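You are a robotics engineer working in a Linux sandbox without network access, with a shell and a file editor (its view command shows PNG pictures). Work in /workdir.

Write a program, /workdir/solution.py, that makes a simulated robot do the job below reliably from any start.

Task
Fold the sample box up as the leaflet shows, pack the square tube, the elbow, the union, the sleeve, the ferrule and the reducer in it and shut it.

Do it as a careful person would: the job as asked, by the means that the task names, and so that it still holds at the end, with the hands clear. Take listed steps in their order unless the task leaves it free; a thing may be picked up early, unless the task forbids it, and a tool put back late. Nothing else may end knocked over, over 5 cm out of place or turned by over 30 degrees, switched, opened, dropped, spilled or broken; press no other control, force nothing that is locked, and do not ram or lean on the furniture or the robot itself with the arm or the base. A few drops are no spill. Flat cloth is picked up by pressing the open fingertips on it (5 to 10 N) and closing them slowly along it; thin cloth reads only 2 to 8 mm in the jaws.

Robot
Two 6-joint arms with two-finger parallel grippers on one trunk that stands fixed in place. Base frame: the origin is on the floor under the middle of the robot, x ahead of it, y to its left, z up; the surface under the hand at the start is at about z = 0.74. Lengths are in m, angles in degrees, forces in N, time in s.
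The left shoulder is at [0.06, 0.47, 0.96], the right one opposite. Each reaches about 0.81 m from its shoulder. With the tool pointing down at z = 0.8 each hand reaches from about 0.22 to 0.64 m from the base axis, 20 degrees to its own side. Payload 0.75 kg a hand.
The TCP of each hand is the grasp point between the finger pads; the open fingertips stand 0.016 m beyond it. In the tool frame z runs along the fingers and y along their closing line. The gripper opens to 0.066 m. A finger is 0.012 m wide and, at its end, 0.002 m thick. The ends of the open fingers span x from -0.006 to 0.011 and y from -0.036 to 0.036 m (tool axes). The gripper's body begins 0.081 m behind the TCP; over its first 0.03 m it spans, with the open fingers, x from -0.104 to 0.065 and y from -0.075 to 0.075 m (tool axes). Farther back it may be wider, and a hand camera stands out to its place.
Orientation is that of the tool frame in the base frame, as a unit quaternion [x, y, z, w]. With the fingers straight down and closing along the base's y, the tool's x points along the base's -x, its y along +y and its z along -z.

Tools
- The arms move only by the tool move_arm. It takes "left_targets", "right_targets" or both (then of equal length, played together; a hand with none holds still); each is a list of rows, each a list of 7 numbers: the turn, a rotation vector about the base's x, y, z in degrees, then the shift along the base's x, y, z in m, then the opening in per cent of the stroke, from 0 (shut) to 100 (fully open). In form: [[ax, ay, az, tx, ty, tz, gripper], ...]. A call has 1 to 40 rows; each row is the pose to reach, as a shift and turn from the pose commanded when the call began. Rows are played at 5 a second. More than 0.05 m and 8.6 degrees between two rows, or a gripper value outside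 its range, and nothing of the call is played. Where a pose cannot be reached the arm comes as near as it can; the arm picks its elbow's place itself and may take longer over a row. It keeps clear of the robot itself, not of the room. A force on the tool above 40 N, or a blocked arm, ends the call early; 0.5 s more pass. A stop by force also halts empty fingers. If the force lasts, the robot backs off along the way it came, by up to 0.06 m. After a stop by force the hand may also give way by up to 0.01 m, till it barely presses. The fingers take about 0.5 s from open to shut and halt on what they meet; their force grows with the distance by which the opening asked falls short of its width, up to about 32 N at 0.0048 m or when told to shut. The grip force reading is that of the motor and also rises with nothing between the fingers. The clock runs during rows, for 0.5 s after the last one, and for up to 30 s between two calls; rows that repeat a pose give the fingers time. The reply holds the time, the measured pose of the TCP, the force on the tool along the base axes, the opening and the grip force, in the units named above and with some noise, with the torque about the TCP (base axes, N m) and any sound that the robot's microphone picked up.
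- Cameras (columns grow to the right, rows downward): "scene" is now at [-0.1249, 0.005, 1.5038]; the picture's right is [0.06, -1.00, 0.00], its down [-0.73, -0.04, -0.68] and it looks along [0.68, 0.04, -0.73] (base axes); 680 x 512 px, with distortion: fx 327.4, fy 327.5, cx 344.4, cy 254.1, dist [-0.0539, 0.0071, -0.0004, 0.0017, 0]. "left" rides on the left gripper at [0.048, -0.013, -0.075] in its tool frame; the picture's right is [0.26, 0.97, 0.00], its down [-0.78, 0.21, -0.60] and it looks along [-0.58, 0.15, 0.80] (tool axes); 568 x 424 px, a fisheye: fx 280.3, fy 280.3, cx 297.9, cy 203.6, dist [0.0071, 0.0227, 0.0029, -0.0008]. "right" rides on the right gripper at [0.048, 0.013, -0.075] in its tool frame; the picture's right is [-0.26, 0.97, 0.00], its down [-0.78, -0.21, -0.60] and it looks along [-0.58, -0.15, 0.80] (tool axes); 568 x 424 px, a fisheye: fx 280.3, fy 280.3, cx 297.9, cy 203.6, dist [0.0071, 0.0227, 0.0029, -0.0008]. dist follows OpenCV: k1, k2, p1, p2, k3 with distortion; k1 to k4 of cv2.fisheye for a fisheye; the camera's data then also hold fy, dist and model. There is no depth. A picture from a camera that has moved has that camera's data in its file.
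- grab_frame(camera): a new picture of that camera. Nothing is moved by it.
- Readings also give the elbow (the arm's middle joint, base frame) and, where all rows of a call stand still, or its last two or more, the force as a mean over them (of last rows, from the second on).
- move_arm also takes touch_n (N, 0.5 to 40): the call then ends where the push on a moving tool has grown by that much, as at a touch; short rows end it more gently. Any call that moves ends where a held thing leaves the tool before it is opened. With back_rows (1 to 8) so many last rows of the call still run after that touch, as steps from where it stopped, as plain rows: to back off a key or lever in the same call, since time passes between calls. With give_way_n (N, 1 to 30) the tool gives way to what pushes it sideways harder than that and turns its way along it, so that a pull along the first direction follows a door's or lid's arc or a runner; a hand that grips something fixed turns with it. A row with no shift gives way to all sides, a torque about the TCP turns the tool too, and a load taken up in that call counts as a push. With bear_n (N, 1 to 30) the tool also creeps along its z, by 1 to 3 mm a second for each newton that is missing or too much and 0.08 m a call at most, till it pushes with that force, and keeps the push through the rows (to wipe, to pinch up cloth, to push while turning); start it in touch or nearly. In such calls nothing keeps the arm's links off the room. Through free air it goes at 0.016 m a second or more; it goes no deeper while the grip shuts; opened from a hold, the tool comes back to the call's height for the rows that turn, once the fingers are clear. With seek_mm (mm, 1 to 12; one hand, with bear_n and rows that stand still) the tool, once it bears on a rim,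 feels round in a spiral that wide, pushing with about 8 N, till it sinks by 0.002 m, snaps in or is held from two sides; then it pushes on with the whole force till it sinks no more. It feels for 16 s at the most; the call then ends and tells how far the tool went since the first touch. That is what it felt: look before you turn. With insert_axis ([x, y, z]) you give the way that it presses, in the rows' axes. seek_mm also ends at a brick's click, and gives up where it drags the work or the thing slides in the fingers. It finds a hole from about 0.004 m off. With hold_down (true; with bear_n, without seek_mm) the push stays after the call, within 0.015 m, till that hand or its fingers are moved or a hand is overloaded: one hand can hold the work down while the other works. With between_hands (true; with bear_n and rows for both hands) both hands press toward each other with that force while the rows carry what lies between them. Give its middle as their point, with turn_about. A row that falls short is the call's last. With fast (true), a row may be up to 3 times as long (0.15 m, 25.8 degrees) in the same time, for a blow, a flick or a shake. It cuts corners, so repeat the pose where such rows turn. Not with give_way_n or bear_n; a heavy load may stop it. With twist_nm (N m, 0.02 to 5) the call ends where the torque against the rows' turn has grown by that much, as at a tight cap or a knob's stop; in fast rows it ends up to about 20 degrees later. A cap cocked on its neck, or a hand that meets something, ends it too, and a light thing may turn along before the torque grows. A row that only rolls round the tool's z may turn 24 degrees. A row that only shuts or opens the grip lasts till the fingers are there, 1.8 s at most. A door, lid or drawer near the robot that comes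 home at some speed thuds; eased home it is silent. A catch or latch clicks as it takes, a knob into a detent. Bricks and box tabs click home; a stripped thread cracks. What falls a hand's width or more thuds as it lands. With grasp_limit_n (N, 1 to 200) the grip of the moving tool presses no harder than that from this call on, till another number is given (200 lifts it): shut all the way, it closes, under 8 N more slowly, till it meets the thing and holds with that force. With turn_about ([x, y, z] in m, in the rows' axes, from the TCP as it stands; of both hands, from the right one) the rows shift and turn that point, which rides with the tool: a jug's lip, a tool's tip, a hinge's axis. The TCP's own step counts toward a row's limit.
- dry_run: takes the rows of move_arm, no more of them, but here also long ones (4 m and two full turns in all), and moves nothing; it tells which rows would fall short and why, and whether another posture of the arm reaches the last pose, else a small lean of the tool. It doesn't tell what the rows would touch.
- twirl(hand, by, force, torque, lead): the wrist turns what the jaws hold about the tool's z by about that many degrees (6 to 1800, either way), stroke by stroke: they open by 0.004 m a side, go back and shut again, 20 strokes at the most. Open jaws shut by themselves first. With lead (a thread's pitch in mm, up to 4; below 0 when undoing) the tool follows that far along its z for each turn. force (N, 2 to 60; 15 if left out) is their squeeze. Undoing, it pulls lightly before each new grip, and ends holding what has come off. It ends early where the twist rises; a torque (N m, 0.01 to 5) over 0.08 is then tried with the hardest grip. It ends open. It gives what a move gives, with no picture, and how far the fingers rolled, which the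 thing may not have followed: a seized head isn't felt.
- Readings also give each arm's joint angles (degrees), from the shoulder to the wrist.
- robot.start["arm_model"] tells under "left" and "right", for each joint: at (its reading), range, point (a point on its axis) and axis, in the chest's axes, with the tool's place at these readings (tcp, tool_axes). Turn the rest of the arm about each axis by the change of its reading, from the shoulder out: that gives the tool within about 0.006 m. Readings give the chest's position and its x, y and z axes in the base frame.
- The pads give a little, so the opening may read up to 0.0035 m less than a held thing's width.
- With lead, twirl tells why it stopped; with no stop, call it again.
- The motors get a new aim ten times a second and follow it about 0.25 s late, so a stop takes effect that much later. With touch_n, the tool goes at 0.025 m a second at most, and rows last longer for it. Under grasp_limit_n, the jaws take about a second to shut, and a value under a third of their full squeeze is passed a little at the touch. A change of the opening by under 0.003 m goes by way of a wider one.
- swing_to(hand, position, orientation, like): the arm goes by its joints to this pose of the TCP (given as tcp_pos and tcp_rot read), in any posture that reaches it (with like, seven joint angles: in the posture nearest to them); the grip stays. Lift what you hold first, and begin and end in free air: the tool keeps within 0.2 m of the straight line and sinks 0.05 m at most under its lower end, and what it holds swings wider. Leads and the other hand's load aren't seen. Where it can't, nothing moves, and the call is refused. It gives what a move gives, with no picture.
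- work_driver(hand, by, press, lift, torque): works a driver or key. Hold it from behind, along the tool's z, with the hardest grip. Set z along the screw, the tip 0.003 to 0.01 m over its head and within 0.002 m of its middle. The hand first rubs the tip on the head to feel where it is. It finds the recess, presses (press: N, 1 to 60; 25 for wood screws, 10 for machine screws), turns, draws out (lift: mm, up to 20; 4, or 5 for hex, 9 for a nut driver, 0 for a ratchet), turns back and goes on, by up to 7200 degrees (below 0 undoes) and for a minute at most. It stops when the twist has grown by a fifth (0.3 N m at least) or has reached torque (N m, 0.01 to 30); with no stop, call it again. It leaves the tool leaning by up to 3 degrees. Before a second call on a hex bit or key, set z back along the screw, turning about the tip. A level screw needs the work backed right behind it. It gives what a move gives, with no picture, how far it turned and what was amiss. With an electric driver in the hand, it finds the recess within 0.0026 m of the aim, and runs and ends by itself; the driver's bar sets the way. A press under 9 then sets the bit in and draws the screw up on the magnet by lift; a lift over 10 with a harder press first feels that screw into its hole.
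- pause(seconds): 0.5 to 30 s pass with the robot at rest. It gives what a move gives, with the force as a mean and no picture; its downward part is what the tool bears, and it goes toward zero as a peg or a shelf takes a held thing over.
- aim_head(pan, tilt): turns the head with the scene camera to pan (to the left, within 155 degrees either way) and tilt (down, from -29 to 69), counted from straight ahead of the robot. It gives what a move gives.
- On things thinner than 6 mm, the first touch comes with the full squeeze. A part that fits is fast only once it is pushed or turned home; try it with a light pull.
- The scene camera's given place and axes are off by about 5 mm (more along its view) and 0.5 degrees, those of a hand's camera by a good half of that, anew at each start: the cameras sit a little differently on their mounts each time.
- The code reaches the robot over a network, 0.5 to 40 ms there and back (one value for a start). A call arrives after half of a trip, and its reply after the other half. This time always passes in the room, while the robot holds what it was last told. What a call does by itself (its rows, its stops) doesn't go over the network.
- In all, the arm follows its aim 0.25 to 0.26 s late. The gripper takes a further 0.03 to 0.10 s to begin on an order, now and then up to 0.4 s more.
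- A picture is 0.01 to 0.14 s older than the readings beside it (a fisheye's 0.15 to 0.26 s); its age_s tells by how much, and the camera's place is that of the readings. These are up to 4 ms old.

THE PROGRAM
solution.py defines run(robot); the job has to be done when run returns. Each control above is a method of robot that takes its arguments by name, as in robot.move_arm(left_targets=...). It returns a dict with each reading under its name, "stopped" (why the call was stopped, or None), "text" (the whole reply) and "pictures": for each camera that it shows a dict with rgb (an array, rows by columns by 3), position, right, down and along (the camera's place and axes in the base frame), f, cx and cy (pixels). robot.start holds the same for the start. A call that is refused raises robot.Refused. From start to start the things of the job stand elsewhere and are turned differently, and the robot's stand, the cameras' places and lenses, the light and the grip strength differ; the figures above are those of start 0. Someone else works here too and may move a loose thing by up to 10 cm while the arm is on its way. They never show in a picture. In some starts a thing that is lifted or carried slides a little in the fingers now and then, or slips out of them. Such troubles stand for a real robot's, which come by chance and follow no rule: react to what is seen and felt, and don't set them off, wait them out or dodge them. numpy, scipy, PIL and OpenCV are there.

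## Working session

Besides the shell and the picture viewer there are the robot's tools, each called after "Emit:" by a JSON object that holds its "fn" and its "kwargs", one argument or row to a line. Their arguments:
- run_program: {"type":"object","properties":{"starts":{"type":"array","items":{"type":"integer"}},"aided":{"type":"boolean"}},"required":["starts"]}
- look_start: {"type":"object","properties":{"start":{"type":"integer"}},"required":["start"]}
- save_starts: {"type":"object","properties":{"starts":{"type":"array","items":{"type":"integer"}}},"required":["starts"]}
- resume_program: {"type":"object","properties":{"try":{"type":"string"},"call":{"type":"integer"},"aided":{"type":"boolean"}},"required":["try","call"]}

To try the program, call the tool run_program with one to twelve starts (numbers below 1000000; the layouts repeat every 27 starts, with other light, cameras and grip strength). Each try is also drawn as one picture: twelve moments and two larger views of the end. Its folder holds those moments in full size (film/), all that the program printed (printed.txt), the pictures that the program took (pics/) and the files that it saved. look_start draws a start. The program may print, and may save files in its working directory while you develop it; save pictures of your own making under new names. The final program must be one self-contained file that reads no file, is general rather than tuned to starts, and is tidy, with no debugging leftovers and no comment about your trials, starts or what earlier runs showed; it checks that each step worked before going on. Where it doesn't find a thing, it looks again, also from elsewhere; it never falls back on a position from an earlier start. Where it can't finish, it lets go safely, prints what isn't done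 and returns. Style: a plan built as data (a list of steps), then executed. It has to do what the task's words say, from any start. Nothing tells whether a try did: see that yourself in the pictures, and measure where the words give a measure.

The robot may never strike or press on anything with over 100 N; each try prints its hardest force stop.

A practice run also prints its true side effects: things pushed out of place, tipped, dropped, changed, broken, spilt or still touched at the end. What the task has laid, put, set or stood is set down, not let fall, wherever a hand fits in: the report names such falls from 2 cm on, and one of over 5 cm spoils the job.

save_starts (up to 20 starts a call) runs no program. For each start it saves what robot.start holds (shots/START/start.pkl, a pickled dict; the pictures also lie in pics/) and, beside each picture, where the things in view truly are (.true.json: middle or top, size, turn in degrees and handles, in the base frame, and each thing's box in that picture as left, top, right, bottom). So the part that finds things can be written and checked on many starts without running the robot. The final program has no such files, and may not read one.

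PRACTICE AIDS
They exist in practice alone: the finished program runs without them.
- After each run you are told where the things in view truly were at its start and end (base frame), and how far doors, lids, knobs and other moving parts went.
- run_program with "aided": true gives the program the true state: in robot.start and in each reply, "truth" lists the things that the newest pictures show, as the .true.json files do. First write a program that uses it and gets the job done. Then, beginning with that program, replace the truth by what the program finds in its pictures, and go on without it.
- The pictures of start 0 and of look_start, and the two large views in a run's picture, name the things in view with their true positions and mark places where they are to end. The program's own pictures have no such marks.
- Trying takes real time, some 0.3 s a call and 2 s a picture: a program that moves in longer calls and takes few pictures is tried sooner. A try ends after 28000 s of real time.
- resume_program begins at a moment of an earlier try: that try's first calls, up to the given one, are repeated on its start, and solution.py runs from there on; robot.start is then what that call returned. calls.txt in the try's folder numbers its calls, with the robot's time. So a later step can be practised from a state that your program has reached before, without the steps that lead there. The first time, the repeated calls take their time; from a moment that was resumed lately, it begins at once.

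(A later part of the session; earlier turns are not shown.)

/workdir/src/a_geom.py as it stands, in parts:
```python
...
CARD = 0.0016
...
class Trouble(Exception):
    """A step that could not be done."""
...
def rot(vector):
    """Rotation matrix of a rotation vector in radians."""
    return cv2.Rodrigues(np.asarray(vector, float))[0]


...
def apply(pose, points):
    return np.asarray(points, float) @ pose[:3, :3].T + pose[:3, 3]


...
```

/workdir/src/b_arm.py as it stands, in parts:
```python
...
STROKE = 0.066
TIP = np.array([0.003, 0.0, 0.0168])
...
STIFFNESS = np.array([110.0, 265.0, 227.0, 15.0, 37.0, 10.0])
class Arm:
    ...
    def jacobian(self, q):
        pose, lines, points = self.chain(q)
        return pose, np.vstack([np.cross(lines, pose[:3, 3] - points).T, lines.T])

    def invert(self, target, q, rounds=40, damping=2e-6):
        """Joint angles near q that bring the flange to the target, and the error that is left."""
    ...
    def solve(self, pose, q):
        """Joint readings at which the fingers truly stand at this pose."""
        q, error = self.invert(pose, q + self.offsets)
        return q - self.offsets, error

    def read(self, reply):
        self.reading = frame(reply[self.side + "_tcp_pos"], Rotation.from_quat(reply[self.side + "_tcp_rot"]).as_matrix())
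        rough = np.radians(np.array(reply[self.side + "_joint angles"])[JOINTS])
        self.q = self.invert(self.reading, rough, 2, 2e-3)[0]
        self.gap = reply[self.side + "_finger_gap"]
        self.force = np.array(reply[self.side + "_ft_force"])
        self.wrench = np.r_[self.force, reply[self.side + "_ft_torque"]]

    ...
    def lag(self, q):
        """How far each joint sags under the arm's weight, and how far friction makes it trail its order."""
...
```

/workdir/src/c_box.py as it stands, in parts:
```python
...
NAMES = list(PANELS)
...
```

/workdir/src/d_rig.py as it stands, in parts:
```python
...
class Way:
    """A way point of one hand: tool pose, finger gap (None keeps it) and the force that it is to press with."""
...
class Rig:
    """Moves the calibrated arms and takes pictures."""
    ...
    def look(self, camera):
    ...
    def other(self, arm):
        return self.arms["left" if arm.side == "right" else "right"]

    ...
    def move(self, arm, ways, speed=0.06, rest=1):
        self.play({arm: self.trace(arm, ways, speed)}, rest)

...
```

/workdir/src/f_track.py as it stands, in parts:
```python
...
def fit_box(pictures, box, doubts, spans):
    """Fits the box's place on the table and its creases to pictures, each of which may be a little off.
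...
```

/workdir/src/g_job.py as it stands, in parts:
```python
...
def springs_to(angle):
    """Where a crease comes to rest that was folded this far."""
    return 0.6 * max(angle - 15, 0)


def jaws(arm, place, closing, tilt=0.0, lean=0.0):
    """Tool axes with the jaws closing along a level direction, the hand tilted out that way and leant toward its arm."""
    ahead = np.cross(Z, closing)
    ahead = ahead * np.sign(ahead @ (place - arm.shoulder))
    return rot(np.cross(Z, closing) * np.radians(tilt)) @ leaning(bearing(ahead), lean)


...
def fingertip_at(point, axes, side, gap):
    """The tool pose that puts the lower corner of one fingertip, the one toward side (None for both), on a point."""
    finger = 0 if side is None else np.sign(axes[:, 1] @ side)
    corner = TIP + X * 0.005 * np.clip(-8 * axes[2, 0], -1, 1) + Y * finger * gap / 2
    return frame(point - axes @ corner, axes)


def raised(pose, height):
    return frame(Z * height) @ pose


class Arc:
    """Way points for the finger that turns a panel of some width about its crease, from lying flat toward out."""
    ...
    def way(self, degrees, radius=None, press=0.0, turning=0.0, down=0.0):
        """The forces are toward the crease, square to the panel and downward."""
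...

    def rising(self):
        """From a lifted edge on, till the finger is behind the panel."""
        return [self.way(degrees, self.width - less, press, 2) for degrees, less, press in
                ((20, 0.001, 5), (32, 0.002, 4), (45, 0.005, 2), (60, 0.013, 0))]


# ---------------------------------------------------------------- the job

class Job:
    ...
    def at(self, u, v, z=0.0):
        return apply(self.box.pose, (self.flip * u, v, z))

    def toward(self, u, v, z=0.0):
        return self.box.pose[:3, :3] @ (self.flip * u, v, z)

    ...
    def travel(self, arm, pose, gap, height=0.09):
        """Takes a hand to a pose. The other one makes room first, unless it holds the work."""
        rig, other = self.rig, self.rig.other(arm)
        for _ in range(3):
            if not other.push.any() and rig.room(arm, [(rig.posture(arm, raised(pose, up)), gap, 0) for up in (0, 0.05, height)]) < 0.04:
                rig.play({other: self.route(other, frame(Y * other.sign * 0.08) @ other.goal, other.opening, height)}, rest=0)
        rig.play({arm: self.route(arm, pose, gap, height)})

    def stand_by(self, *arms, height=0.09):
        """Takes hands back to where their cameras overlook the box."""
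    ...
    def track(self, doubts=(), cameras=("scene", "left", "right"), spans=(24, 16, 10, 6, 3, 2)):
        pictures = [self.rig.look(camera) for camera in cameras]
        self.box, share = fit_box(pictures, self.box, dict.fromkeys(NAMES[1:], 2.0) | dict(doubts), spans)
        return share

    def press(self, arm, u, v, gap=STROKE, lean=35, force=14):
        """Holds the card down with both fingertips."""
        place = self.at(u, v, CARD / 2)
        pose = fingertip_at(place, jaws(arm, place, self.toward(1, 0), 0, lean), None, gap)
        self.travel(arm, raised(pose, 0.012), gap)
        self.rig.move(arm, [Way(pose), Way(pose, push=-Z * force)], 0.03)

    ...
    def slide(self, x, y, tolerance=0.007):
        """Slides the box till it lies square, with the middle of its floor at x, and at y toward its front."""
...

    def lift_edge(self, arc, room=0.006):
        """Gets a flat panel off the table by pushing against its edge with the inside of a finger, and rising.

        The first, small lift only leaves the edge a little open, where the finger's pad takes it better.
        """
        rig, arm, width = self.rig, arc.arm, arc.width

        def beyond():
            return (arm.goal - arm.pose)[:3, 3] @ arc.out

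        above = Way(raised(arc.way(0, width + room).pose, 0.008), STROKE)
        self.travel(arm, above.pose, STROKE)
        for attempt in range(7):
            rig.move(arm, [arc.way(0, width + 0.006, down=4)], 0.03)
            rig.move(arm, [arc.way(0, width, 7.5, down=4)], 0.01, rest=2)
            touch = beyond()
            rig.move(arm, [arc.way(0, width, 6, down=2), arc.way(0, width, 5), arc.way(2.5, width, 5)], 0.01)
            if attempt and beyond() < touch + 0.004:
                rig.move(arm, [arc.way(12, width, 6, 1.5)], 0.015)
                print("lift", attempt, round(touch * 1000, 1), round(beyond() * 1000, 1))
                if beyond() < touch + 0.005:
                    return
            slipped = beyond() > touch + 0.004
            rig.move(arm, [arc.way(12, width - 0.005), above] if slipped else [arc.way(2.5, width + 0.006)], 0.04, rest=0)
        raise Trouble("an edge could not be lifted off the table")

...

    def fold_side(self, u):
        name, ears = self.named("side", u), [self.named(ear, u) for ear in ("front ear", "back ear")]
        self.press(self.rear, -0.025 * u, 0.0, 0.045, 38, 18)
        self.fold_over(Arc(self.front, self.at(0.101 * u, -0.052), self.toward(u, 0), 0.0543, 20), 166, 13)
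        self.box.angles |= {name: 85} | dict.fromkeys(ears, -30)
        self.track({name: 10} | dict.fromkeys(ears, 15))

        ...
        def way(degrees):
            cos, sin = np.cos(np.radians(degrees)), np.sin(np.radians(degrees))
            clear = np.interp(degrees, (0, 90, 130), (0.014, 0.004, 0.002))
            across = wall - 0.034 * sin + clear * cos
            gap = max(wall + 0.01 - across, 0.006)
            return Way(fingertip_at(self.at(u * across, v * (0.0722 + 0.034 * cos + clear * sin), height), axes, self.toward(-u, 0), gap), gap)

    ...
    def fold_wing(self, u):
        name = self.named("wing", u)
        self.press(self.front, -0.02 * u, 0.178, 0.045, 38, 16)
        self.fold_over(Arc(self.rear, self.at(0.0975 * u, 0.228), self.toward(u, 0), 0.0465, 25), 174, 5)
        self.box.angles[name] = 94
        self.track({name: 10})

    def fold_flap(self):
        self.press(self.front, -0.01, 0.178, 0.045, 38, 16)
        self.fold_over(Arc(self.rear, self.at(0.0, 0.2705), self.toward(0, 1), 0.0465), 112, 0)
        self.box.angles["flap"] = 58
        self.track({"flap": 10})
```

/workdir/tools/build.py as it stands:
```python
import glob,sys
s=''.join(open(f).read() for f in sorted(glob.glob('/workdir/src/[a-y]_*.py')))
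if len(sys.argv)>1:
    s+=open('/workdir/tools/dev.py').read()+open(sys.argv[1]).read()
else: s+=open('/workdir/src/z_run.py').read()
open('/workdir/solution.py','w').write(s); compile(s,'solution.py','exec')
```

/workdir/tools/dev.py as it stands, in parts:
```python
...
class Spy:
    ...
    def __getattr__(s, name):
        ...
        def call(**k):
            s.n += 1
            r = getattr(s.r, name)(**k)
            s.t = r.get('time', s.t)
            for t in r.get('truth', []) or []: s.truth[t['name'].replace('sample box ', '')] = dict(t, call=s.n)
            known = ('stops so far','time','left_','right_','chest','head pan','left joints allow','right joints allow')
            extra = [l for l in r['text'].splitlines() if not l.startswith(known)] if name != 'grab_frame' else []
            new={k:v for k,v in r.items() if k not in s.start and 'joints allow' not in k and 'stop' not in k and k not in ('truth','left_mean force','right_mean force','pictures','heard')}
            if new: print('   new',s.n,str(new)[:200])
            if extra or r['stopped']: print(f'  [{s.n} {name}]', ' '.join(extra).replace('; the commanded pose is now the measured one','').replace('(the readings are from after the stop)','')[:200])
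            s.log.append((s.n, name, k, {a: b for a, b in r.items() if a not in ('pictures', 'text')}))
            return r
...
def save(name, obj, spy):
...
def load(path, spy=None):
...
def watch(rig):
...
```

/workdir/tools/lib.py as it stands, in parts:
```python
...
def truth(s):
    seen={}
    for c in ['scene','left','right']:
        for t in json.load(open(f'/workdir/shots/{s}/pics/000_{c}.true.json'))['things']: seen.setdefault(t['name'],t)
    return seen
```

View /tmp/m.png

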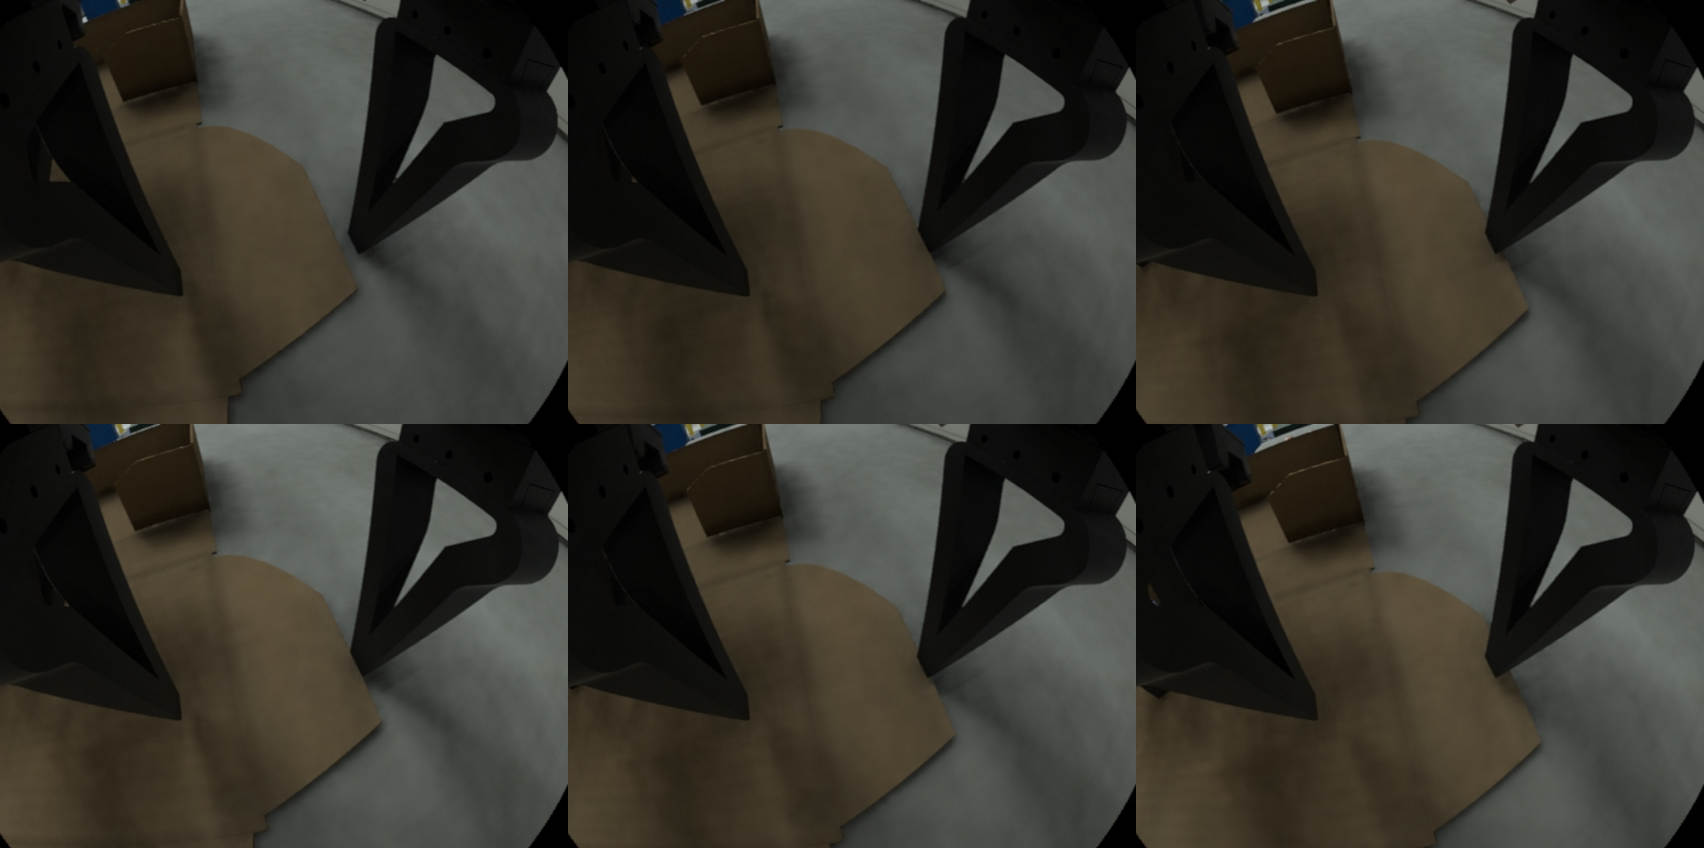

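```bash
cd /workdir && cat > exp/e6.py <<'E'
def run(robot):
    spy=Spy(robot); job=load('/workdir/runs/041_start12/s.pkl',spy); watch(job.rig)
    u=1; rig=job.rig; arm=job.rear
    job.press(job.front, -0.02 * u, 0.178, 0.045, 38, 18)
    arc=Arc(arm, job.at(0.0975 * u, 0.228), job.toward(u, 0), 0.0465, 25); w=arc.width
    def tip():
        P=arm.pose; f=np.sign(P[:3,1]@arc.out); t=apply(P,TIP+Y*f*arm.gap/2)-arc.hinge
        return t@arc.out,t[2]
    def say(pic=True):
        r,z=tip()
        if pic: rig.look('right')
        return f' {r*1000:.1f},{z*1000:.1f},p{(job.front.pose-job.front.goal)[0,3]*1000:.0f}'+(f"<{spy.truth['left lid wing' if 'left lid wing' in spy.truth else [n for n in spy.truth if 'wing' in n and 'left' in n][0]]['now']}>" if pic else '')
    above = Way(raised(arc.way(0, w + .006).pose, 0.008), STROKE)
    job.travel(arm, above.pose, STROKE)
    J=arm.jacobian(arm.q)[1][:3]; print((J/STIFFNESS@J.T*1000).round(2).tolist())
    for f0,f1,dn in [(6,5,3),(6,5,3),(4,3,3),(4,3,3),(8,7,3),(8,7,3),(5,5,2),(5,5,2)]:
        rig.move(arm, [arc.way(0, w + 0.006, down=dn)], 0.03); s=say(0)
        rig.move(arm, [arc.way(0, w, f0, down=dn)], 0.01, rest=2); s+=say(0); e=tip()[0]
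        rig.move(arm, [arc.way(0, e, f0, down=dn)], 0.01, rest=2); s+=say(); e=tip()[0]
        rig.move(arm, [arc.way(0, e, (f0+f1)/2, down=dn/2), arc.way(0, e, f1)], 0.01); s+=say()
        rig.move(arm, [arc.way(3, e, f1)], 0.01); s+=say()
        rig.move(arm, [arc.way(12, e, f1, 1.5)], 0.015); s+=say()
        print(f0,f1,dn,s)
        rig.move(arm, [arc.way(12, w+.006), above], 0.04, rest=0)
E
python3 tools/build.py exp/e6.py; tail -3 runs/041_start12/calls.txt; grep -n "^ *22[4-8]" runs/041_start12/calls.txt | cut -c1-150
```

```text
246 352.6 s grab_frame
247 354.0 s move_arm
248 354.0 s grab_frame
224:224 324.0 s grab_frame
225:225 324.1 s grab_frame
226:226 329.1 s move_arm
227:227 330.7 s move_arm
228:228 332.3 s move_arm
```

Emit:
{"fn": "resume_program", "kwargs": {
  "try": "runs/041_start12",
  "call": 226,
  "aided": true
}}

```text
start 12: the program ran to its end; ended at 423 s after 95 calls; force stops 0; side effects: sample box lid is still touched; picture: runs/042_start12/film.png
truly, at the start (base frame, m): sample box middle [0.409, 0.037, 0.741], turned -180.0 degrees; square tube middle [0.642, 0.426, 0.75], turned 44.0 degrees; sample box inside top [0.409, 0.036, 0.742], turned -180.0 degrees; elbow middle [0.422, 0.386, 0.752], turned -74.0 degrees; union middle [0.674, 0.343, 0.755], turned -92.0 degrees; sleeve middle [0.631, -0.371, 0.75], turned 3.0 degrees; ferrule middle [0.408, -0.326, 0.751], turned -142.0 degrees; reducer middle [0.309, -0.344, 0.755], turned -159.0 degrees; sample box inner wall middle [0.408, 0.198, 0.741], turned to -0.0 degrees (shut 90.0, open 0.0); sample box wall top middle [0.408, 0.169, 0.741], turned to -0.0 degrees (shut 90.0, open 0.0); sample box front wall middle [0.408, 0.139, 0.741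], turned to -0.0 degrees (shut 90.0, open 0.0); sample box right lid wing middle [0.292, -0.167, 0.741], turned to 0.0 degrees (shut 90.0, open 0.0); sample box right front ear middle [0.281, 0.138, 0.741], turned to -0.0 degrees (shut 90.0, open 0.0); sample box right back ear middle [0.282, -0.064, 0.741], turned to 0.0 degrees (shut 90.0, open 0.0); sample box lid middle [0.41, -0.162, 0.741], turned to 0.0 degrees (shut 90.0, open 0.0); sample box back wall middle [0.41, -0.064, 0.741], turned to -0.0 degrees (shut 90.0, open 0.0)
truly, at the end (base frame, m): sample box middle [0.394, 0.074, 0.741], turned 175.0 degrees; square tube middle [0.642, 0.426, 0.75], turned 44.0 degrees; sample box inside top [0.394, 0.073, 0.742], turned 175.0 degrees; elbow middle [0.422, 0.386, 0.752], turned -74.0 degrees; union middle [0.674, 0.343, 0.755], turned -92.0 degrees; sleeve middle [0.631, -0.371, 0.75], turned 3.0 degrees; ferrule middle [0.405, -0.343, 0.751], turned -129.0 degrees; reducer middle [0.309, -0.344, 0.755], turned -159.0 degrees; sample box left lid wing middle [0.495, -0.138, 0.746], turned to 14.2 degrees (shut 90.0, open 0.0); sample box lid middle [0.378, -0.125, 0.741], turned to 0.2 degrees (shut 90.0, open 0.0); sample box back wall middle [0.386, -0.027, 0.741], turned to -0.1 degrees (shut 90.0, open 0.0); sample box right lid wing middle [0.259, -0.119, 0.741], turned to 0.2 degrees (shut 90.0, open 0.0); sample box right back ear middle [0.315, 0.008, 0.768], turned to 91.0 degrees (shut 90.0, open 0.0); sample box lid flap middle [0.37, -0.219, 0.741], turned to 0.3 degrees (shut 90.0, open 0.0); sample box left back ear middle [0.46, -0.003, 0.768], turned to 90.8 degrees (shut 90.0, open 0.0); sample box right side middle [0.292, 0.082,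 0.768], turned to 88.7 degrees (shut 90.0, open 0.0)
truly, parts that move: sample box inner wall turns from 90 (shut) to 0 (open) degrees: -0 at the start, -0 to 105.6 on the way, 104.2 at the end; sample box wall top turns from 90 (shut) to 0 (open) degrees: -0 at the start, -0 to 73.8 on the way, 73.8 at the end; sample box front wall turns from 90 (shut) to 0 (open) degrees: -0 at the start, -0 to 89.6 on the way, 89.6 at the end; sample box right lid wing turns from 90 (shut) to 0 (open) degrees: 0 at the start, 0 to 0.2 on the way, 0.2 at the end; sample box right front ear turns from 90 (shut) to 0 (open) degrees: -0 at the start, -0 to 89.6 on the way, 89.6 at the end; sample box right back ear turns from 90 (shut) to 0 (open) degrees: 0 at the start, 0 to 91.3 on the way, 91 at the end; sample box lid turns from 90 (shut) to 0 (open) degrees: 0 at the start, 0 to 0.8 on the way, 0.2 at the end; sample box back wall turns from 90 (shut) to 0 (open) degrees: -0 at the start, -1 to -0 on the way, -0.1 at the end
[[2.74, -1.68, 0.41], [-1.68, 4.08, 0.54], [0.41, 0.54, 1.47]]
   new 237 {'taken': ''}
   new 239 {'taken': ''}
   new 241 {'taken': ''}
   new 243 {'taken': ''}
6 5 3  50.1,-2.2,p-4 41.3,0.3,p-5 40.4,1.3,p-6<3.6> 32.5,2.9,p-6<1.0> 30.4,1.3,p-6<1.0> 26.2,6.2,p-6<1.0>
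   new 248 {'taken': ''}
   new 250 {'taken': ''}
   new 252 {'taken': ''}
   new 254 {'taken': ''}
6 5 3  50.6,-2.1,p-6 40.1,-0.8,p-7 38.0,1.8,p-8<5.5> 37.8,3.3,p-8<7.7> 37.3,5.1,p-8<9.6> 36.1,11.4,p-8<17.5>
   new 259 {'taken': ''}
   new 261 {'taken': ''}
   new 263 {'taken': ''}
   new 265 {'taken': ''}
4 3 3  51.8,-2.2,p-8 38.4,-2.0,p-8 36.9,1.5,p-9<6.0> 37.0,3.2,p-9<8.0> 36.7,4.1,p-9<9.4> 35.0,10.9,p-9<17.7>
   new 270 {'taken': ''}
   new 272 {'taken': ''}
   new 274 {'taken': ''}
   new 276 {'taken': ''}
4 3 3  49.1,-2.1,p-9 38.1,-2.0,p-9 36.2,1.9,p-9<7.6> 36.4,3.6,p-9<9.7> 36.0,5.5,p-9<12.0> 34.5,11.4,p-9<19.3>
   new 281 {'taken': ''}
   new 283 {'taken': ''}
   new 285 {'taken': ''}
   new 287 {'taken': ''}
8 7 3  51.0,-2.3,p-9 35.8,-0.0,p-9 32.7,6.7,p-11<14.2> 32.0,8.5,p-11<16.8> 31.6,9.9,p-11<18.2> 29.7,15.2,p-11<25.4>
   new 292 {'taken': ''}
   new 294 {'taken': ''}
   new 296 {'taken': ''}
   new 298 {'taken': ''}
8 7 3  50.1,-2.2,p-11 32.4,-0.3,p-11 29.1,8.7,p-12<22.0> 28.2,10.9,p-12<25.3> 27.9,11.3,p-12<26.0> 25.9,15.1,p-12<31.1>
   new 303 {'taken': ''}
   new 305 {'taken': ''}
   new 307 {'taken': ''}
   new 309 {'taken': ''}
5 5 2  51.1,-2.3,p-12 36.0,-2.2,p-12 29.7,2.1,p-12<17.8> 27.9,7.4,p-12<25.1> 26.7,9.0,p-12<27.3> 24.9,12.8,p-12<32.8>
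   new 314 {'taken': ''}
   new 316 {'taken': ''}
   new 318 {'taken': ''}
   new 320 {'taken': ''}
5 5 2  50.5,-2.2,p-12 35.7,-2.0,p-12 29.3,2.4,p-12<18.8> 27.0,7.6,p-12<26.1> 26.7,8.4,p-12<27.1> 24.4,12.6,p-12<32.5>
```

```bash
cd /workdir && sed -i "s/'right_mean force','pictures','heard')/'right_mean force','pictures','heard','taken')/" tools/dev.py && cat > exp/e6.py <<'E'
def run(robot):
    spy=Spy(robot); job=load('/workdir/runs/041_start12/s.pkl',spy); watch(job.rig)
    u=1; rig=job.rig; arm=job.rear
    job.press(job.front, -0.02 * u, 0.178, 0.045, 38, 18)
    arc=Arc(arm, job.at(0.0975 * u, 0.228), job.toward(u, 0), 0.0465, 25); w=arc.width
    def tip():
        P=arm.pose; f=np.sign(P[:3,1]@arc.out); t=apply(P,TIP+Y*f*arm.gap/2)-arc.hinge
        return t@arc.out,t[2]
    def say(tag):
        r,z=tip(); rig.look('right')
        g=arm.solve(arm.goal,arm.q)[0]; c=arm.invert(arm.order,arm.q)[0]
        print(tag,f'{r*1000:.1f},{z*1000:.1f}'+f"<{spy.truth['left lid wing']['now']}>",'q-goal',np.degrees(arm.q-g).round(2).tolist(),'q-cmd',np.degrees(arm.q-c).round(2).tolist(),''.join('-0+'[int(x)+1] for x in arm.way))
    above = Way(raised(arc.way(0, w + .006).pose, 0.008), STROKE)
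    job.travel(arm, above.pose, STROKE); say('above')
    print(np.degrees(arm.q),np.degrees(arm.lag(arm.q)).round(2).tolist(),(arm.jacobian(arm.q)[1][[0,2]]*17.45).round(1).tolist())
    rig.move(arm,[Way(raised(arc.way(0, w -.01).pose, 0.008))],.01); say('free in')
    rig.move(arm,[Way(raised(arc.way(0, w -.01).pose, 0.012))],.01); say('free up')
    rig.move(arm,[Way(raised(arc.way(0, w +.006).pose, 0.012))],.01); say('free out')
    for f0,f1,dn in [(6,5,5),(6,5,5)]:
        rig.move(arm, [arc.way(0, w + 0.006, down=dn)], 0.03); say('down')
        rig.move(arm, [arc.way(0, w, f0, down=dn)], 0.01, rest=2); say('in'); e=tip()[0]
        rig.move(arm, [arc.way(0, e, f0, down=dn)], 0.01, rest=2); say('re'); e=tip()[0]
        rig.move(arm, [arc.way(0, e, f0, down=dn/2)], 0.01); say('half')
        rig.move(arm, [arc.way(0, e, f1)], 0.01); say('light')
        rig.move(arm, [arc.way(3, w+.006)], 0.04, rest=0)
E
python3 tools/build.py exp/e6.py
```

```text
(no output)
```

Emit:
{"fn": "resume_program", "kwargs": {
  "try": "runs/041_start12",
  "call": 226,
  "aided": true
}}

```text
start 12: the program ran to its end; ended at 365 s after 36 calls; force stops 0; side effects: sample box lid is still touched; picture: runs/043_start12/film.png
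truly, at the start (base frame, m): sample box middle [0.409, 0.037, 0.741], turned -180.0 degrees; square tube middle [0.642, 0.426, 0.75], turned 44.0 degrees; sample box inside top [0.409, 0.036, 0.742], turned -180.0 degrees; elbow middle [0.422, 0.386, 0.752], turned -74.0 degrees; union middle [0.674, 0.343, 0.755], turned -92.0 degrees; sleeve middle [0.631, -0.371, 0.75], turned 3.0 degrees; ferrule middle [0.408, -0.326, 0.751], turned -142.0 degrees; reducer middle [0.309, -0.344, 0.755], turned -159.0 degrees; sample box inner wall middle [0.408, 0.198, 0.741], turned to -0.0 degrees (shut 90.0, open 0.0); sample box wall top middle [0.408, 0.169, 0.741], turned to -0.0 degrees (shut 90.0, open 0.0); sample box front wall middle [0.408, 0.139, 0.741], turned to -0.0 degrees (shut 90.0, open 0.0); sample box right lid wing middle [0.292, -0.167, 0.741], turned to 0.0 degrees (shut 90.0, open 0.0); sample box right front ear middle [0.281, 0.138, 0.741], turned to -0.0 degrees (shut 90.0, open 0.0); sample box right back ear middle [0.282, -0.064, 0.741], turned to 0.0 degrees (shut 90.0, open 0.0); sample box lid middle [0.41, -0.162, 0.741], turned to 0.0 degrees (shut 90.0, open 0.0); sample box back wall middle [0.41, -0.064, 0.741], turned to -0.0 degrees (shut 90.0, open 0.0)
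truly, at the end (base frame, m): sample box middle [0.392, 0.076, 0.741], turned 177.0 degrees; square tube middle [0.642, 0.426, 0.75], turned 44.0 degrees; sample box inside top [0.392, 0.075, 0.742], turned 177.0 degrees; elbow middle [0.422, 0.386, 0.752], turned -74.0 degrees; union middle [0.674, 0.343, 0.755], turned -92.0 degrees; sleeve middle [0.631, -0.371, 0.75], turned 3.0 degrees; ferrule middle [0.405, -0.343, 0.751], turned -129.0 degrees; reducer middle [0.309, -0.344, 0.755], turned -159.0 degrees; sample box left lid wing middle [0.5, -0.133, 0.741], turned to 0.3 degrees (shut 90.0, open 0.0); sample box lid middle [0.382, -0.123, 0.741], turned to 0.2 degrees (shut 90.0, open 0.0); sample box back wall middle [0.387, -0.025, 0.741], turned to -0.1 degrees (shut 90.0, open 0.0); sample box right lid wing middle [0.264, -0.121, 0.741], turned to 0.2 degrees (shut 90.0, open 0.0); sample box right back ear middle [0.316, 0.008, 0.768], turned to 91.0 degrees (shut 90.0, open 0.0); sample box lid flap middle [0.377, -0.217, 0.741], turned to 0.3 degrees (shut 90.0, open 0.0); sample box left back ear middle [0.461, 0.001, 0.769], turned to 90.8 degrees (shut 90.0, open 0.0); sample box right side middle [0.291, 0.081, 0.768], turned to 88.6 degrees (shut 90.0, open 0.0)
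truly, parts that move: sample box inner wall turns from 90 (shut) to 0 (open) degrees: -0 at the start, -0 to 104.2 on the way, 104.2 at the end; sample box wall top turns from 90 (shut) to 0 (open) degrees: -0 at the start, -0 to 73.8 on the way, 73.8 at the end; sample box front wall turns from 90 (shut) to 0 (open) degrees: -0 at the start, -0 to 89.6 on the way, 89.6 at the end; sample box right lid wing turns from 90 (shut) to 0 (open) degrees: 0 at the start, 0 to 0.2 on the way, 0.2 at the end; sample box right front ear turns from 90 (shut) to 0 (open) degrees: -0 at the start, -0 to 89.6 on the way, 89.6 at the end; sample box right back ear turns from 90 (shut) to 0 (open) degrees: 0 at the start, 0 to 91.1 on the way, 91 at the end; sample box lid turns from 90 (shut) to 0 (open) degrees: 0 at the start, 0 to 0.2 on the way, 0.2 at the end; sample box back wall turns from 90 (shut) to 0 (open) degrees: -0 at the start, -0.1 to -0 on the way, -0.1 at the end
above 51.9,6.8<0.2> q-goal [0.03, 0.01, 0.06, 0.02, 0.05, -0.19] q-cmd [-0.11, 0.43, 0.0, -0.1, 0.25, -0.04] ++++--
[ 33.4  57.9  51.7   5.7  76.1 -56.8] [[0.0, 1.73, 0.33, 0.0, -0.03, 0.0], [0.14, 1.31, 0.38, 0.12, 0.22, 0.14]] [[-5.6, -2.8, -4.4, -1.8, -2.9, 0.0], [0.0, -9.6, -4.6, 0.3, 0.4, -0.0]]
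free in 37.5,8.5<0.2> q-goal [-0.13, -0.04, -0.2, 0.09, 0.22, 0.02] q-cmd [-0.27, 2.94, -0.25, -0.03, 0.41, -0.12] +-++-+
free up 35.4,9.3<0.2> q-goal [-0.11, 0.21, -0.03, 0.09, 0.38, 0.04] q-cmd [-0.25, 3.19, -0.08, -0.03, 0.13, -0.1] +-++++
free out 52.1,10.6<0.2> q-goal [0.06, -0.25, 0.64, 0.01, -0.65, 0.3] q-cmd [0.2, 0.16, 1.35, 0.13, -0.9, 0.44] -+--+-
down 49.8,-1.9<0.2> q-goal [-0.01, -0.16, 0.56, -0.32, 0.22, 0.01] q-cmd [0.13, -0.33, 0.18, 0.14, 0.57, 0.14] -++---
in 41.9,-1.9<0.2> q-goal [-0.13, 0.01, 0.16, 0.68, 0.99, 0.14] q-cmd [-1.26, 2.23, -0.6, -1.4, -0.66, 0.0] +-++++
re 39.7,-1.5<0.8> q-goal [-0.4, -0.14, 0.39, 0.65, 0.55, 0.05] q-cmd [-1.54, 2.07, -0.38, -1.43, -0.66, -0.09] +-++-+
half 39.1,0.8<3.9> q-goal [-0.51, -0.25, 0.14, 0.69, 0.7, 0.02] q-cmd [-1.64, 2.24, -0.47, -1.56, -0.59, -0.12] +-++-+
light 30.4,2.9<1.3> q-goal [0.62, -0.46, 0.11, 1.55, 1.14, -0.0] q-cmd [-0.07, 2.36, 0.49, -0.24, 0.04, -0.14] -----+
down 52.2,-2.3<1.3> q-goal [-0.0, 0.09, 0.14, -0.34, -0.07, 0.01] q-cmd [0.14, -0.08, -0.24, 0.13, 0.27, 0.15] -++---
in 39.0,-1.9<1.3> q-goal [0.14, 0.05, 0.07, 1.0, 1.32, 0.09] q-cmd [-0.99, 2.27, -0.7, -1.08, -0.34, -0.05] +-++++
re 37.2,-0.5<3.0> q-goal [-0.27, 0.0, -0.11, 0.83, 0.7, 0.2] q-cmd [-1.4, 2.2, -0.88, -1.25, -0.51, 0.06] +-++-+
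half 37.2,0.9<4.4> q-goal [-0.43, 0.21, -0.82, 0.93, 1.23, 0.13] q-cmd [-1.56, 2.7, -1.43, -1.32, -0.06, -0.01] +-++-+
light 37.0,2.9<6.9> q-goal [-0.38, -0.12, -0.55, 0.84, 1.15, 0.21] q-cmd [-1.07, 2.69, -0.17, -0.95, 0.05, 0.07] -----+
```

```bash
cd /workdir && python3 - <<'E'
import re
p='src/g_job.py'; s=open(p).read()
a=s.index('    def rising(self):'); b=s.index('# ---------------------------------------------------------------- the job')
s=s[:a].rstrip()+'\n\n\n'+s[b:]
a=s.index('    def lift_edge('); b=s.index('    def fold_side(')
s=s[:a]+'''    def lift_edge(self, arc):
        """Gets a flat panel off the table by pushing against its edge with the inside of a finger, and rising.

        A finger that slips still leaves the edge a little open, where its pad takes it better the next time.
        """
        rig, arm, pin = self.rig, arc.arm, self.rig.other(arc.arm)

        def beyond(degrees, radius, press, turning=0.0, down=0.0, speed=0.01):
            rig.move(arm, [arc.way(degrees, radius, press, turning, down)], speed, rest=2 if down else 1)
            return (arm.goal - arm.pose)[:3, 3] @ arc.out

        self.travel(arm, raised(arc.way(0, arc.width + 0.007).pose, 0.008), STROKE)
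        for _ in range(5):
            edge, pinned = arc.width, pin.pose
            beyond(0, edge + 0.007, 0, down=5, speed=0.03)
            for _ in range(2):
                edge -= beyond(0, edge, 6, down=5)
            held = edge > arc.width - 0.018
            for degrees, less, press, turning in ((2, 0, 6, 0), (12, 0, 6, 1.5), (30, 0.001, 4, 2)):
                off = held and beyond(degrees, edge - less, press, turning, speed=0.01 + degrees / 2000)
                print("lift", degrees, round(edge * 1000, 1), round(off * 1000, 1))
                held = held and off < 0.005
            arc.hinge = arc.hinge + arc.out * ((pin.pose - pinned)[:3, 3] @ arc.out)
            if held:
                return
            rig.move(arm, [Way(raised(arm.pose, 0.006)), Way(raised(arc.way(0, arc.width + 0.007).pose, 0.012))], 0.04, rest=0)
        raise Trouble("an edge could not be lifted off the table")

    def fold_over(self, arc, angle, force):
        """Folds a flat panel so far over that it springs back to about upright."""
        self.lift_edge(arc)
        ways = [arc.way(45, arc.width - 0.007, 2, 2)] + [arc.way(a, turning=2) for a in np.linspace(60, angle, 9)]
        self.rig.move(arc.arm, ways + [arc.way(angle, down=force)], 0.035, rest=2)
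        self.rig.move(arc.arm, [arc.way(a) for a in np.linspace(angle, springs_to(angle) - 20, 6)], 0.06)
        self.stand_by(arc.arm)

'''+s[b:]
s=s.replace("0.178, 0.045, 38, 16)","0.178, 0.045, 38, 18)")
open(p,'w').write(s)
E
cat > exp/e6.py <<'E'
def run(robot):
    spy=Spy(robot); job=load('/workdir/runs/041_start12/s.pkl',spy); watch(job.rig)
    job.fold_wing(1); job.stand_by(job.front); job.track(); save('w1',job,spy)
    job.slide(.44,.075)
    job.fold_wing(-1); job.stand_by(job.front); job.track(); save('w2',job,spy)
    job.fold_flap(); job.stand_by(job.front); job.track(); save('w3',job,spy)
E
python3 tools/build.py exp/e6.py
```

```text
(no output)
```

Emit:
{"fn": "resume_program", "kwargs": {
  "try": "runs/041_start12",
  "call": 226,
  "aided": true
}}

```text
start 12: the program crashed; ended at 396 s after 40 calls; force stops 0; side effects: none; picture: runs/044_start12/film.png
truly, at the start (base frame, m): sample box middle [0.409, 0.037, 0.741], turned -180.0 degrees; square tube middle [0.642, 0.426, 0.75], turned 44.0 degrees; sample box inside top [0.409, 0.036, 0.742], turned -180.0 degrees; elbow middle [0.422, 0.386, 0.752], turned -74.0 degrees; union middle [0.674, 0.343, 0.755], turned -92.0 degrees; sleeve middle [0.631, -0.371, 0.75], turned 3.0 degrees; ferrule middle [0.408, -0.326, 0.751], turned -142.0 degrees; reducer middle [0.309, -0.344, 0.755], turned -159.0 degrees; sample box inner wall middle [0.408, 0.198, 0.741], turned to -0.0 degrees (shut 90.0, open 0.0); sample box wall top middle [0.408, 0.169, 0.741], turned to -0.0 degrees (shut 90.0, open 0.0); sample box front wall middle [0.408, 0.139, 0.741], turned to -0.0 degrees (shut 90.0, open 0.0); sample box right lid wing middle [0.292, -0.167, 0.741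], turned to 0.0 degrees (shut 90.0, open 0.0); sample box right front ear middle [0.281, 0.138, 0.741], turned to -0.0 degrees (shut 90.0, open 0.0); sample box right back ear middle [0.282, -0.064, 0.741], turned to 0.0 degrees (shut 90.0, open 0.0); sample box lid middle [0.41, -0.162, 0.741], turned to 0.0 degrees (shut 90.0, open 0.0); sample box back wall middle [0.41, -0.064, 0.741], turned to -0.0 degrees (shut 90.0, open 0.0)
truly, at the end (base frame, m): sample box middle [0.436, 0.074, 0.741], turned 178.0 degrees; square tube middle [0.642, 0.426, 0.75], turned 44.0 degrees; sample box inside top [0.436, 0.073, 0.742], turned 178.0 degrees; elbow middle [0.422, 0.386, 0.752], turned -74.0 degrees; union middle [0.674, 0.343, 0.755], turned -92.0 degrees; sleeve middle [0.631, -0.371, 0.75], turned 3.0 degrees; ferrule middle [0.405, -0.343, 0.751], turned -129.0 degrees; reducer middle [0.309, -0.344, 0.755], turned -159.0 degrees; sample box wall top middle [0.439, 0.147, 0.796], turned to 74.5 degrees (shut 90.0, open 0.0); sample box right front ear middle [0.366, 0.149, 0.768], turned to 89.6 degrees (shut 90.0, open 0.0); sample box lid middle [0.431, -0.125, 0.741], turned to 0.0 degrees (shut 90.0, open 0.0); sample box front wall middle [0.439, 0.149, 0.768], turned to 89.5 degrees (shut 90.0, open 0.0); sample box inner wall middle [0.438, 0.143, 0.77], turned to 101.4 degrees (shut 90.0, open 0.0); sample box right lid wing middle [0.312, -0.126, 0.741], turned to 0.2 degrees (shut 90.0, open 0.0); sample box right back ear middle [0.362, 0.005, 0.768], turned to 90.9 degrees (shut 90.0, open 0.0); sample box lid flap middle [0.428, -0.219, 0.741], turned to 0.3 degrees (shut 90.0, open 0.0)
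truly, parts that move: sample box inner wall turns from 90 (shut) to 0 (open) degrees: -0 at the start, -0 to 104.2 on the way, 101.4 at the end; sample box wall top turns from 90 (shut) to 0 (open) degrees: -0 at the start, -0 to 74.5 on the way, 74.5 at the end; sample box front wall turns from 90 (shut) to 0 (open) degrees: -0 at the start, -0 to 89.6 on the way, 89.5 at the end; sample box right lid wing turns from 90 (shut) to 0 (open) degrees: 0 at the start, 0 to 0.2 on the way, 0.2 at the end; sample box right front ear turns from 90 (shut) to 0 (open) degrees: -0 at the start, -0 to 89.6 on the way, 89.6 at the end; sample box right back ear turns from 90 (shut) to 0 (open) degrees: 0 at the start, 0 to 91.1 on the way, 90.9 at the end; sample box lid turns from 90 (shut) to 0 (open) degrees: 0 at the start, 0 to 0.2 on the way, 0 at the end; sample box back wall turns from 90 (shut) to 0 (open) degrees: -0 at the start, -0.2 to -0 on the way, -0 at the end
lift 2 40.0 14.0
lift 12 40.0 0
lift 30 40.0 0
lift 2 40.6 13.5
lift 12 40.6 0
lift 30 40.6 0
lift 2 40.6 0.6
lift 12 40.6 1.4
lift 30 40.6 0.9
255 track 0.88: box 391 77 177.0 / 392 75 177 t0 | front 93 top 71 inner 101/102 Rside 89/89 Rfe 92 Rbe 91/91 Lside 90/89 Lfe 89 Lbe 91/91 Lwing 94/91
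259 track 0.91: box 390 84 177.1 / 393 82 177 t0 | front 92/90 top 73/74 inner 101/102 Rside 90/89 Rfe 87/90 Rbe 92 Lside 90 Lfe 89/90 Lbe 90 Lwing 91/91
== saved w1 after call 259 t=382.2
265 track 0.86: box 434 77 179.0 / 436 74 178 t0 | front 91/90 top 73/74 inner 101/101 Rside 88 Rfe 88 Rbe 91 Lside 88/89 Lfe 87/90 Lbe 91 Lwing 91/91
Traceback (most recent call last):
  File "solution.py", line 1176, in run
    job.fold_wing(-1); job.stand_by(job.front); job.track(); save('w2',job,spy)
    ~~~~~~~~~~~~~^^^^
  File "solution.py", line 1052, in fold_wing
    self.press(self.front, -0.02 * u, 0.178, 0.045, 38, 18)
    ~~~~~~~~~~^^^^^^^^^^^^^^^^^^^^^^^^^^^^^^^^^^^^^^^^^^^^^
  File "solution.py", line 877, in press
    self.travel(arm, raised(pose, 0.012), gap)
    ~~~~~~~~~~~^^^^^^^^^^^^^^^^^^^^^^^^^^^^^^^
  File "solution.py", line 852, in travel
    if not other.push.any() and rig.room(arm, [(rig.posture(arm, raised(pose, up)), gap, 0) for up in (0, 0.05, height)]) < 0.04:
                                                ~~~~~~~~~~~^^^^^^^^^^^^^^^^^^^^^^^
  File "solution.py", line 677, in posture
    raise Trouble(f"the {arm.side} hand cannot reach {pose[:3, 3].round(3)}")
<run_path>.Trouble: the left hand cannot reach [ 0.5 -0.1  0.8]
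```

```bash
cd /workdir && cat > exp/e6.py <<'E'
def run(robot):
    spy=Spy(robot); job=load('/workdir/runs/041_start12/s.pkl',spy)
    u=1; rig=job.rig; arm=job.rear; w=.0465
    job.press(job.front, -0.02 * u, 0.178, 0.045, 38, 20)
    first=True
    for tilt,lean,yaw,f in [(0,0,0,3),(0,0,0,6),(6,0,0,3),(-6,0,0,3),(-6,0,0,6),(3,15,0,3),(3,15,0,6),(3,-8,0,4),(3,0,20,4),(3,0,-20,4),(12,0,0,3),(6,0,0,2),(0,0,0,2),(0,0,0,4),(20,0,0,4),(6,0,0,9)]:
        hinge=job.at(0.0975 * u, 0.228); out=job.toward(u,0)
        axes=rot(Z*np.radians(yaw))@jaws(arm,hinge,out,tilt,lean)
        def way(r,z,press=0,down=0): return Way(fingertip_at(hinge+out*r+Z*(z-CARD/2),axes,out,STROKE),STROKE,-out*press-Z*down)
        def beyond(): return (arm.goal-arm.pose)[:3,3]@out
        def zz(): return (arm.pose-way(w,0).pose)[2,3]*1000
        if first: job.travel(arm,way(w-.008,.012).pose,STROKE); first=False
        rig.move(arm,[way(w-.008,.012),way(w-.008,.002,0,4),way(w-.008,.008),way(w+.008,.008),way(w+.008,0,0,5)],.04); e=w; s=f'{zz():.1f}'
        for k in range(2):
            rig.move(arm,[way(e,0,f+1.5,5)],.01,rest=2); e-=beyond(); s+=f' {e*1000:.1f},{zz():.1f}'
        rig.move(arm,[way(e,0,f+.5,2.5),way(e,0,f),way(e,.002,f)],.01); s+=f' | {beyond()*1000:.1f},{zz():.1f}'
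        rig.move(arm,[way(e,.007,f+1,-1)],.01); s+=f' | {beyond()*1000:.1f},{zz():.1f}'
        pic=rig.look('right'); print(tilt,lean,yaw,f,':',s,f"<{spy.truth['left lid wing']['now']}>")
        rig.move(arm,[way(w+.008,.012)],.05)
        job.box,_=fit_box([rig.look(arm.side)],job.box,dict.fromkeys(NAMES[1:],.5),(16,10,6,3,2))
E
python3 tools/build.py exp/e6.py
```

```text
(no output)
```

Emit:
{"fn": "resume_program", "kwargs": {
  "try": "runs/041_start12",
  "call": 226,
  "aided": true
}}

```text
start 12: the program crashed; ended at 389 s after 42 calls; force stops 0; side effects: sample box lid is still touched; picture: runs/045_start12/film.png
truly, at the start (base frame, m): sample box middle [0.409, 0.037, 0.741], turned -180.0 degrees; square tube middle [0.642, 0.426, 0.75], turned 44.0 degrees; sample box inside top [0.409, 0.036, 0.742], turned -180.0 degrees; elbow middle [0.422, 0.386, 0.752], turned -74.0 degrees; union middle [0.674, 0.343, 0.755], turned -92.0 degrees; sleeve middle [0.631, -0.371, 0.75], turned 3.0 degrees; ferrule middle [0.408, -0.326, 0.751], turned -142.0 degrees; reducer middle [0.309, -0.344, 0.755], turned -159.0 degrees; sample box inner wall middle [0.408, 0.198, 0.741], turned to -0.0 degrees (shut 90.0, open 0.0); sample box wall top middle [0.408, 0.169, 0.741], turned to -0.0 degrees (shut 90.0, open 0.0); sample box front wall middle [0.408, 0.139, 0.741], turned to -0.0 degrees (shut 90.0, open 0.0); sample box right lid wing middle [0.292, -0.167, 0.741], turned to 0.0 degrees (shut 90.0, open 0.0); sample box right front ear middle [0.281, 0.138, 0.741], turned to -0.0 degrees (shut 90.0, open 0.0); sample box right back ear middle [0.282, -0.064, 0.741], turned to 0.0 degrees (shut 90.0, open 0.0); sample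 box lid middle [0.41, -0.162, 0.741], turned to 0.0 degrees (shut 90.0, open 0.0); sample box back wall middle [0.41, -0.064, 0.741], turned to -0.0 degrees (shut 90.0, open 0.0)
truly, at the end (base frame, m): sample box middle [0.391, 0.076, 0.741], turned 177.0 degrees; square tube middle [0.642, 0.426, 0.75], turned 44.0 degrees; sample box inside top [0.391, 0.075, 0.742], turned 177.0 degrees; elbow middle [0.422, 0.386, 0.752], turned -74.0 degrees; union middle [0.674, 0.343, 0.755], turned -92.0 degrees; sleeve middle [0.631, -0.371, 0.75], turned 3.0 degrees; ferrule middle [0.405, -0.343, 0.751], turned -129.0 degrees; reducer middle [0.309, -0.344, 0.755], turned -159.0 degrees; sample box left lid wing middle [0.499, -0.133, 0.741], turned to 0.5 degrees (shut 90.0, open 0.0); sample box lid middle [0.381, -0.123, 0.741], turned to 0.2 degrees (shut 90.0, open 0.0); sample box back wall middle [0.386, -0.025, 0.741], turned to -0.1 degrees (shut 90.0, open 0.0); sample box right lid wing middle [0.263, -0.121, 0.741], turned to 0.2 degrees (shut 90.0, open 0.0); sample box right back ear middle [0.315, 0.008, 0.768], turned to 91.0 degrees (shut 90.0, open 0.0); sample box lid flap middle [0.377, -0.217, 0.741], turned to 0.3 degrees (shut 90.0, open 0.0); sample box left back ear middle [0.46, 0.001, 0.768], turned to 90.8 degrees (shut 90.0, open 0.0); sample box right side middle [0.29, 0.081, 0.768], turned to 88.6 degrees (shut 90.0, open 0.0)
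truly, parts that move: sample box inner wall turns from 90 (shut) to 0 (open) degrees: -0 at the start, -0 to 104.2 on the way, 104.2 at the end; sample box wall top turns from 90 (shut) to 0 (open) degrees: -0 at the start, -0 to 73.8 on the way, 73.8 at the end; sample box front wall turns from 90 (shut) to 0 (open) degrees: -0 at the start, -0 to 89.6 on the way, 89.6 at the end; sample box right lid wing turns from 90 (shut) to 0 (open) degrees: 0 at the start, 0 to 0.2 on the way, 0.2 at the end; sample box right front ear turns from 90 (shut) to 0 (open) degrees: -0 at the start, -0 to 89.6 on the way, 89.6 at the end; sample box right back ear turns from 90 (shut) to 0 (open) degrees: 0 at the start, 0 to 91.1 on the way, 91 at the end; sample box lid turns from 90 (shut) to 0 (open) degrees: 0 at the start, 0 to 0.2 on the way, 0.2 at the end; sample box back wall turns from 90 (shut) to 0 (open) degrees: -0 at the start, -0.2 to -0 on the way, -0.1 at the end
0 0 0 3 : -0.0 44.1,0.2 42.4,0.1 | 4.2,2.6 | 8.5,7.6 <0.6>
0 0 0 6 : 0.2 41.8,0.8 39.8,0.9 | 12.0,4.2 | 16.7,6.6 <1.2>
6 0 0 3 : -1.5 44.7,0.1 44.6,1.0 | -0.2,4.3 | 0.3,8.8 <12.7>
-6 0 0 3 : 7.0 43.6,7.1 38.6,7.2 | 2.6,7.6 | 8.4,7.7 <0.5>
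Traceback (most recent call last):
  File "solution.py", line 1187, in run
    rig.move(arm,[way(e,0,f+.5,2.5),way(e,0,f),way(e,.002,f)],.01); s+=f' | {beyond()*1000:.1f},{zz():.1f}'
    ~~~~~~~~^^^^^^^^^^^^^^^^^^^^^^^^^^^^^^^^^^^^^^^^^^^^^^^^^^^^^^
  File "solution.py", line 656, in move
    self.play({arm: self.trace(arm, ways, speed)}, rest)
    ~~~~~~~~~^^^^^^^^^^^^^^^^^^^^^^^^^^^^^^^^^^^^^^^^^^^
  File "solution.py", line 616, in play
    raise Trouble("the hands would meet")
<run_path>.Trouble: the hands would meet
```

```bash
cd /workdir && python3 - <<'E'
p='exp/e6.py'; s=open(p).read()
a=s.index('[(0,0,0,3)'); b=s.index(']:\n',a)
s=s[:a]+'[(6,0,0,3),(6,0,0,2),(6,0,0,4),(6,0,0,6),(4,0,0,3),(4,0,0,2),(4,0,0,4),(4,0,0,6),(10,0,0,3),(10,0,0,2),(6,12,0,3),(6,12,0,6),(6,0,15,3),(6,0,15,6),(6,0,-15,3),(6,0,-15,6),(16,0,0,3),(6,0,0,3),(6,0,0,1.2),(6,0,0,3)'+s[b:]
s=s.replace("job.press(job.front, -0.02 * u, 0.178, 0.045, 38, 20)","job.press(job.front, -0.02 * u, 0.17, 0.045, 38, 20); Rig.room=lambda *a:1")
open(p,'w').write(s)
E
python3 tools/build.py exp/e6.py
```

```text
(no output)
```

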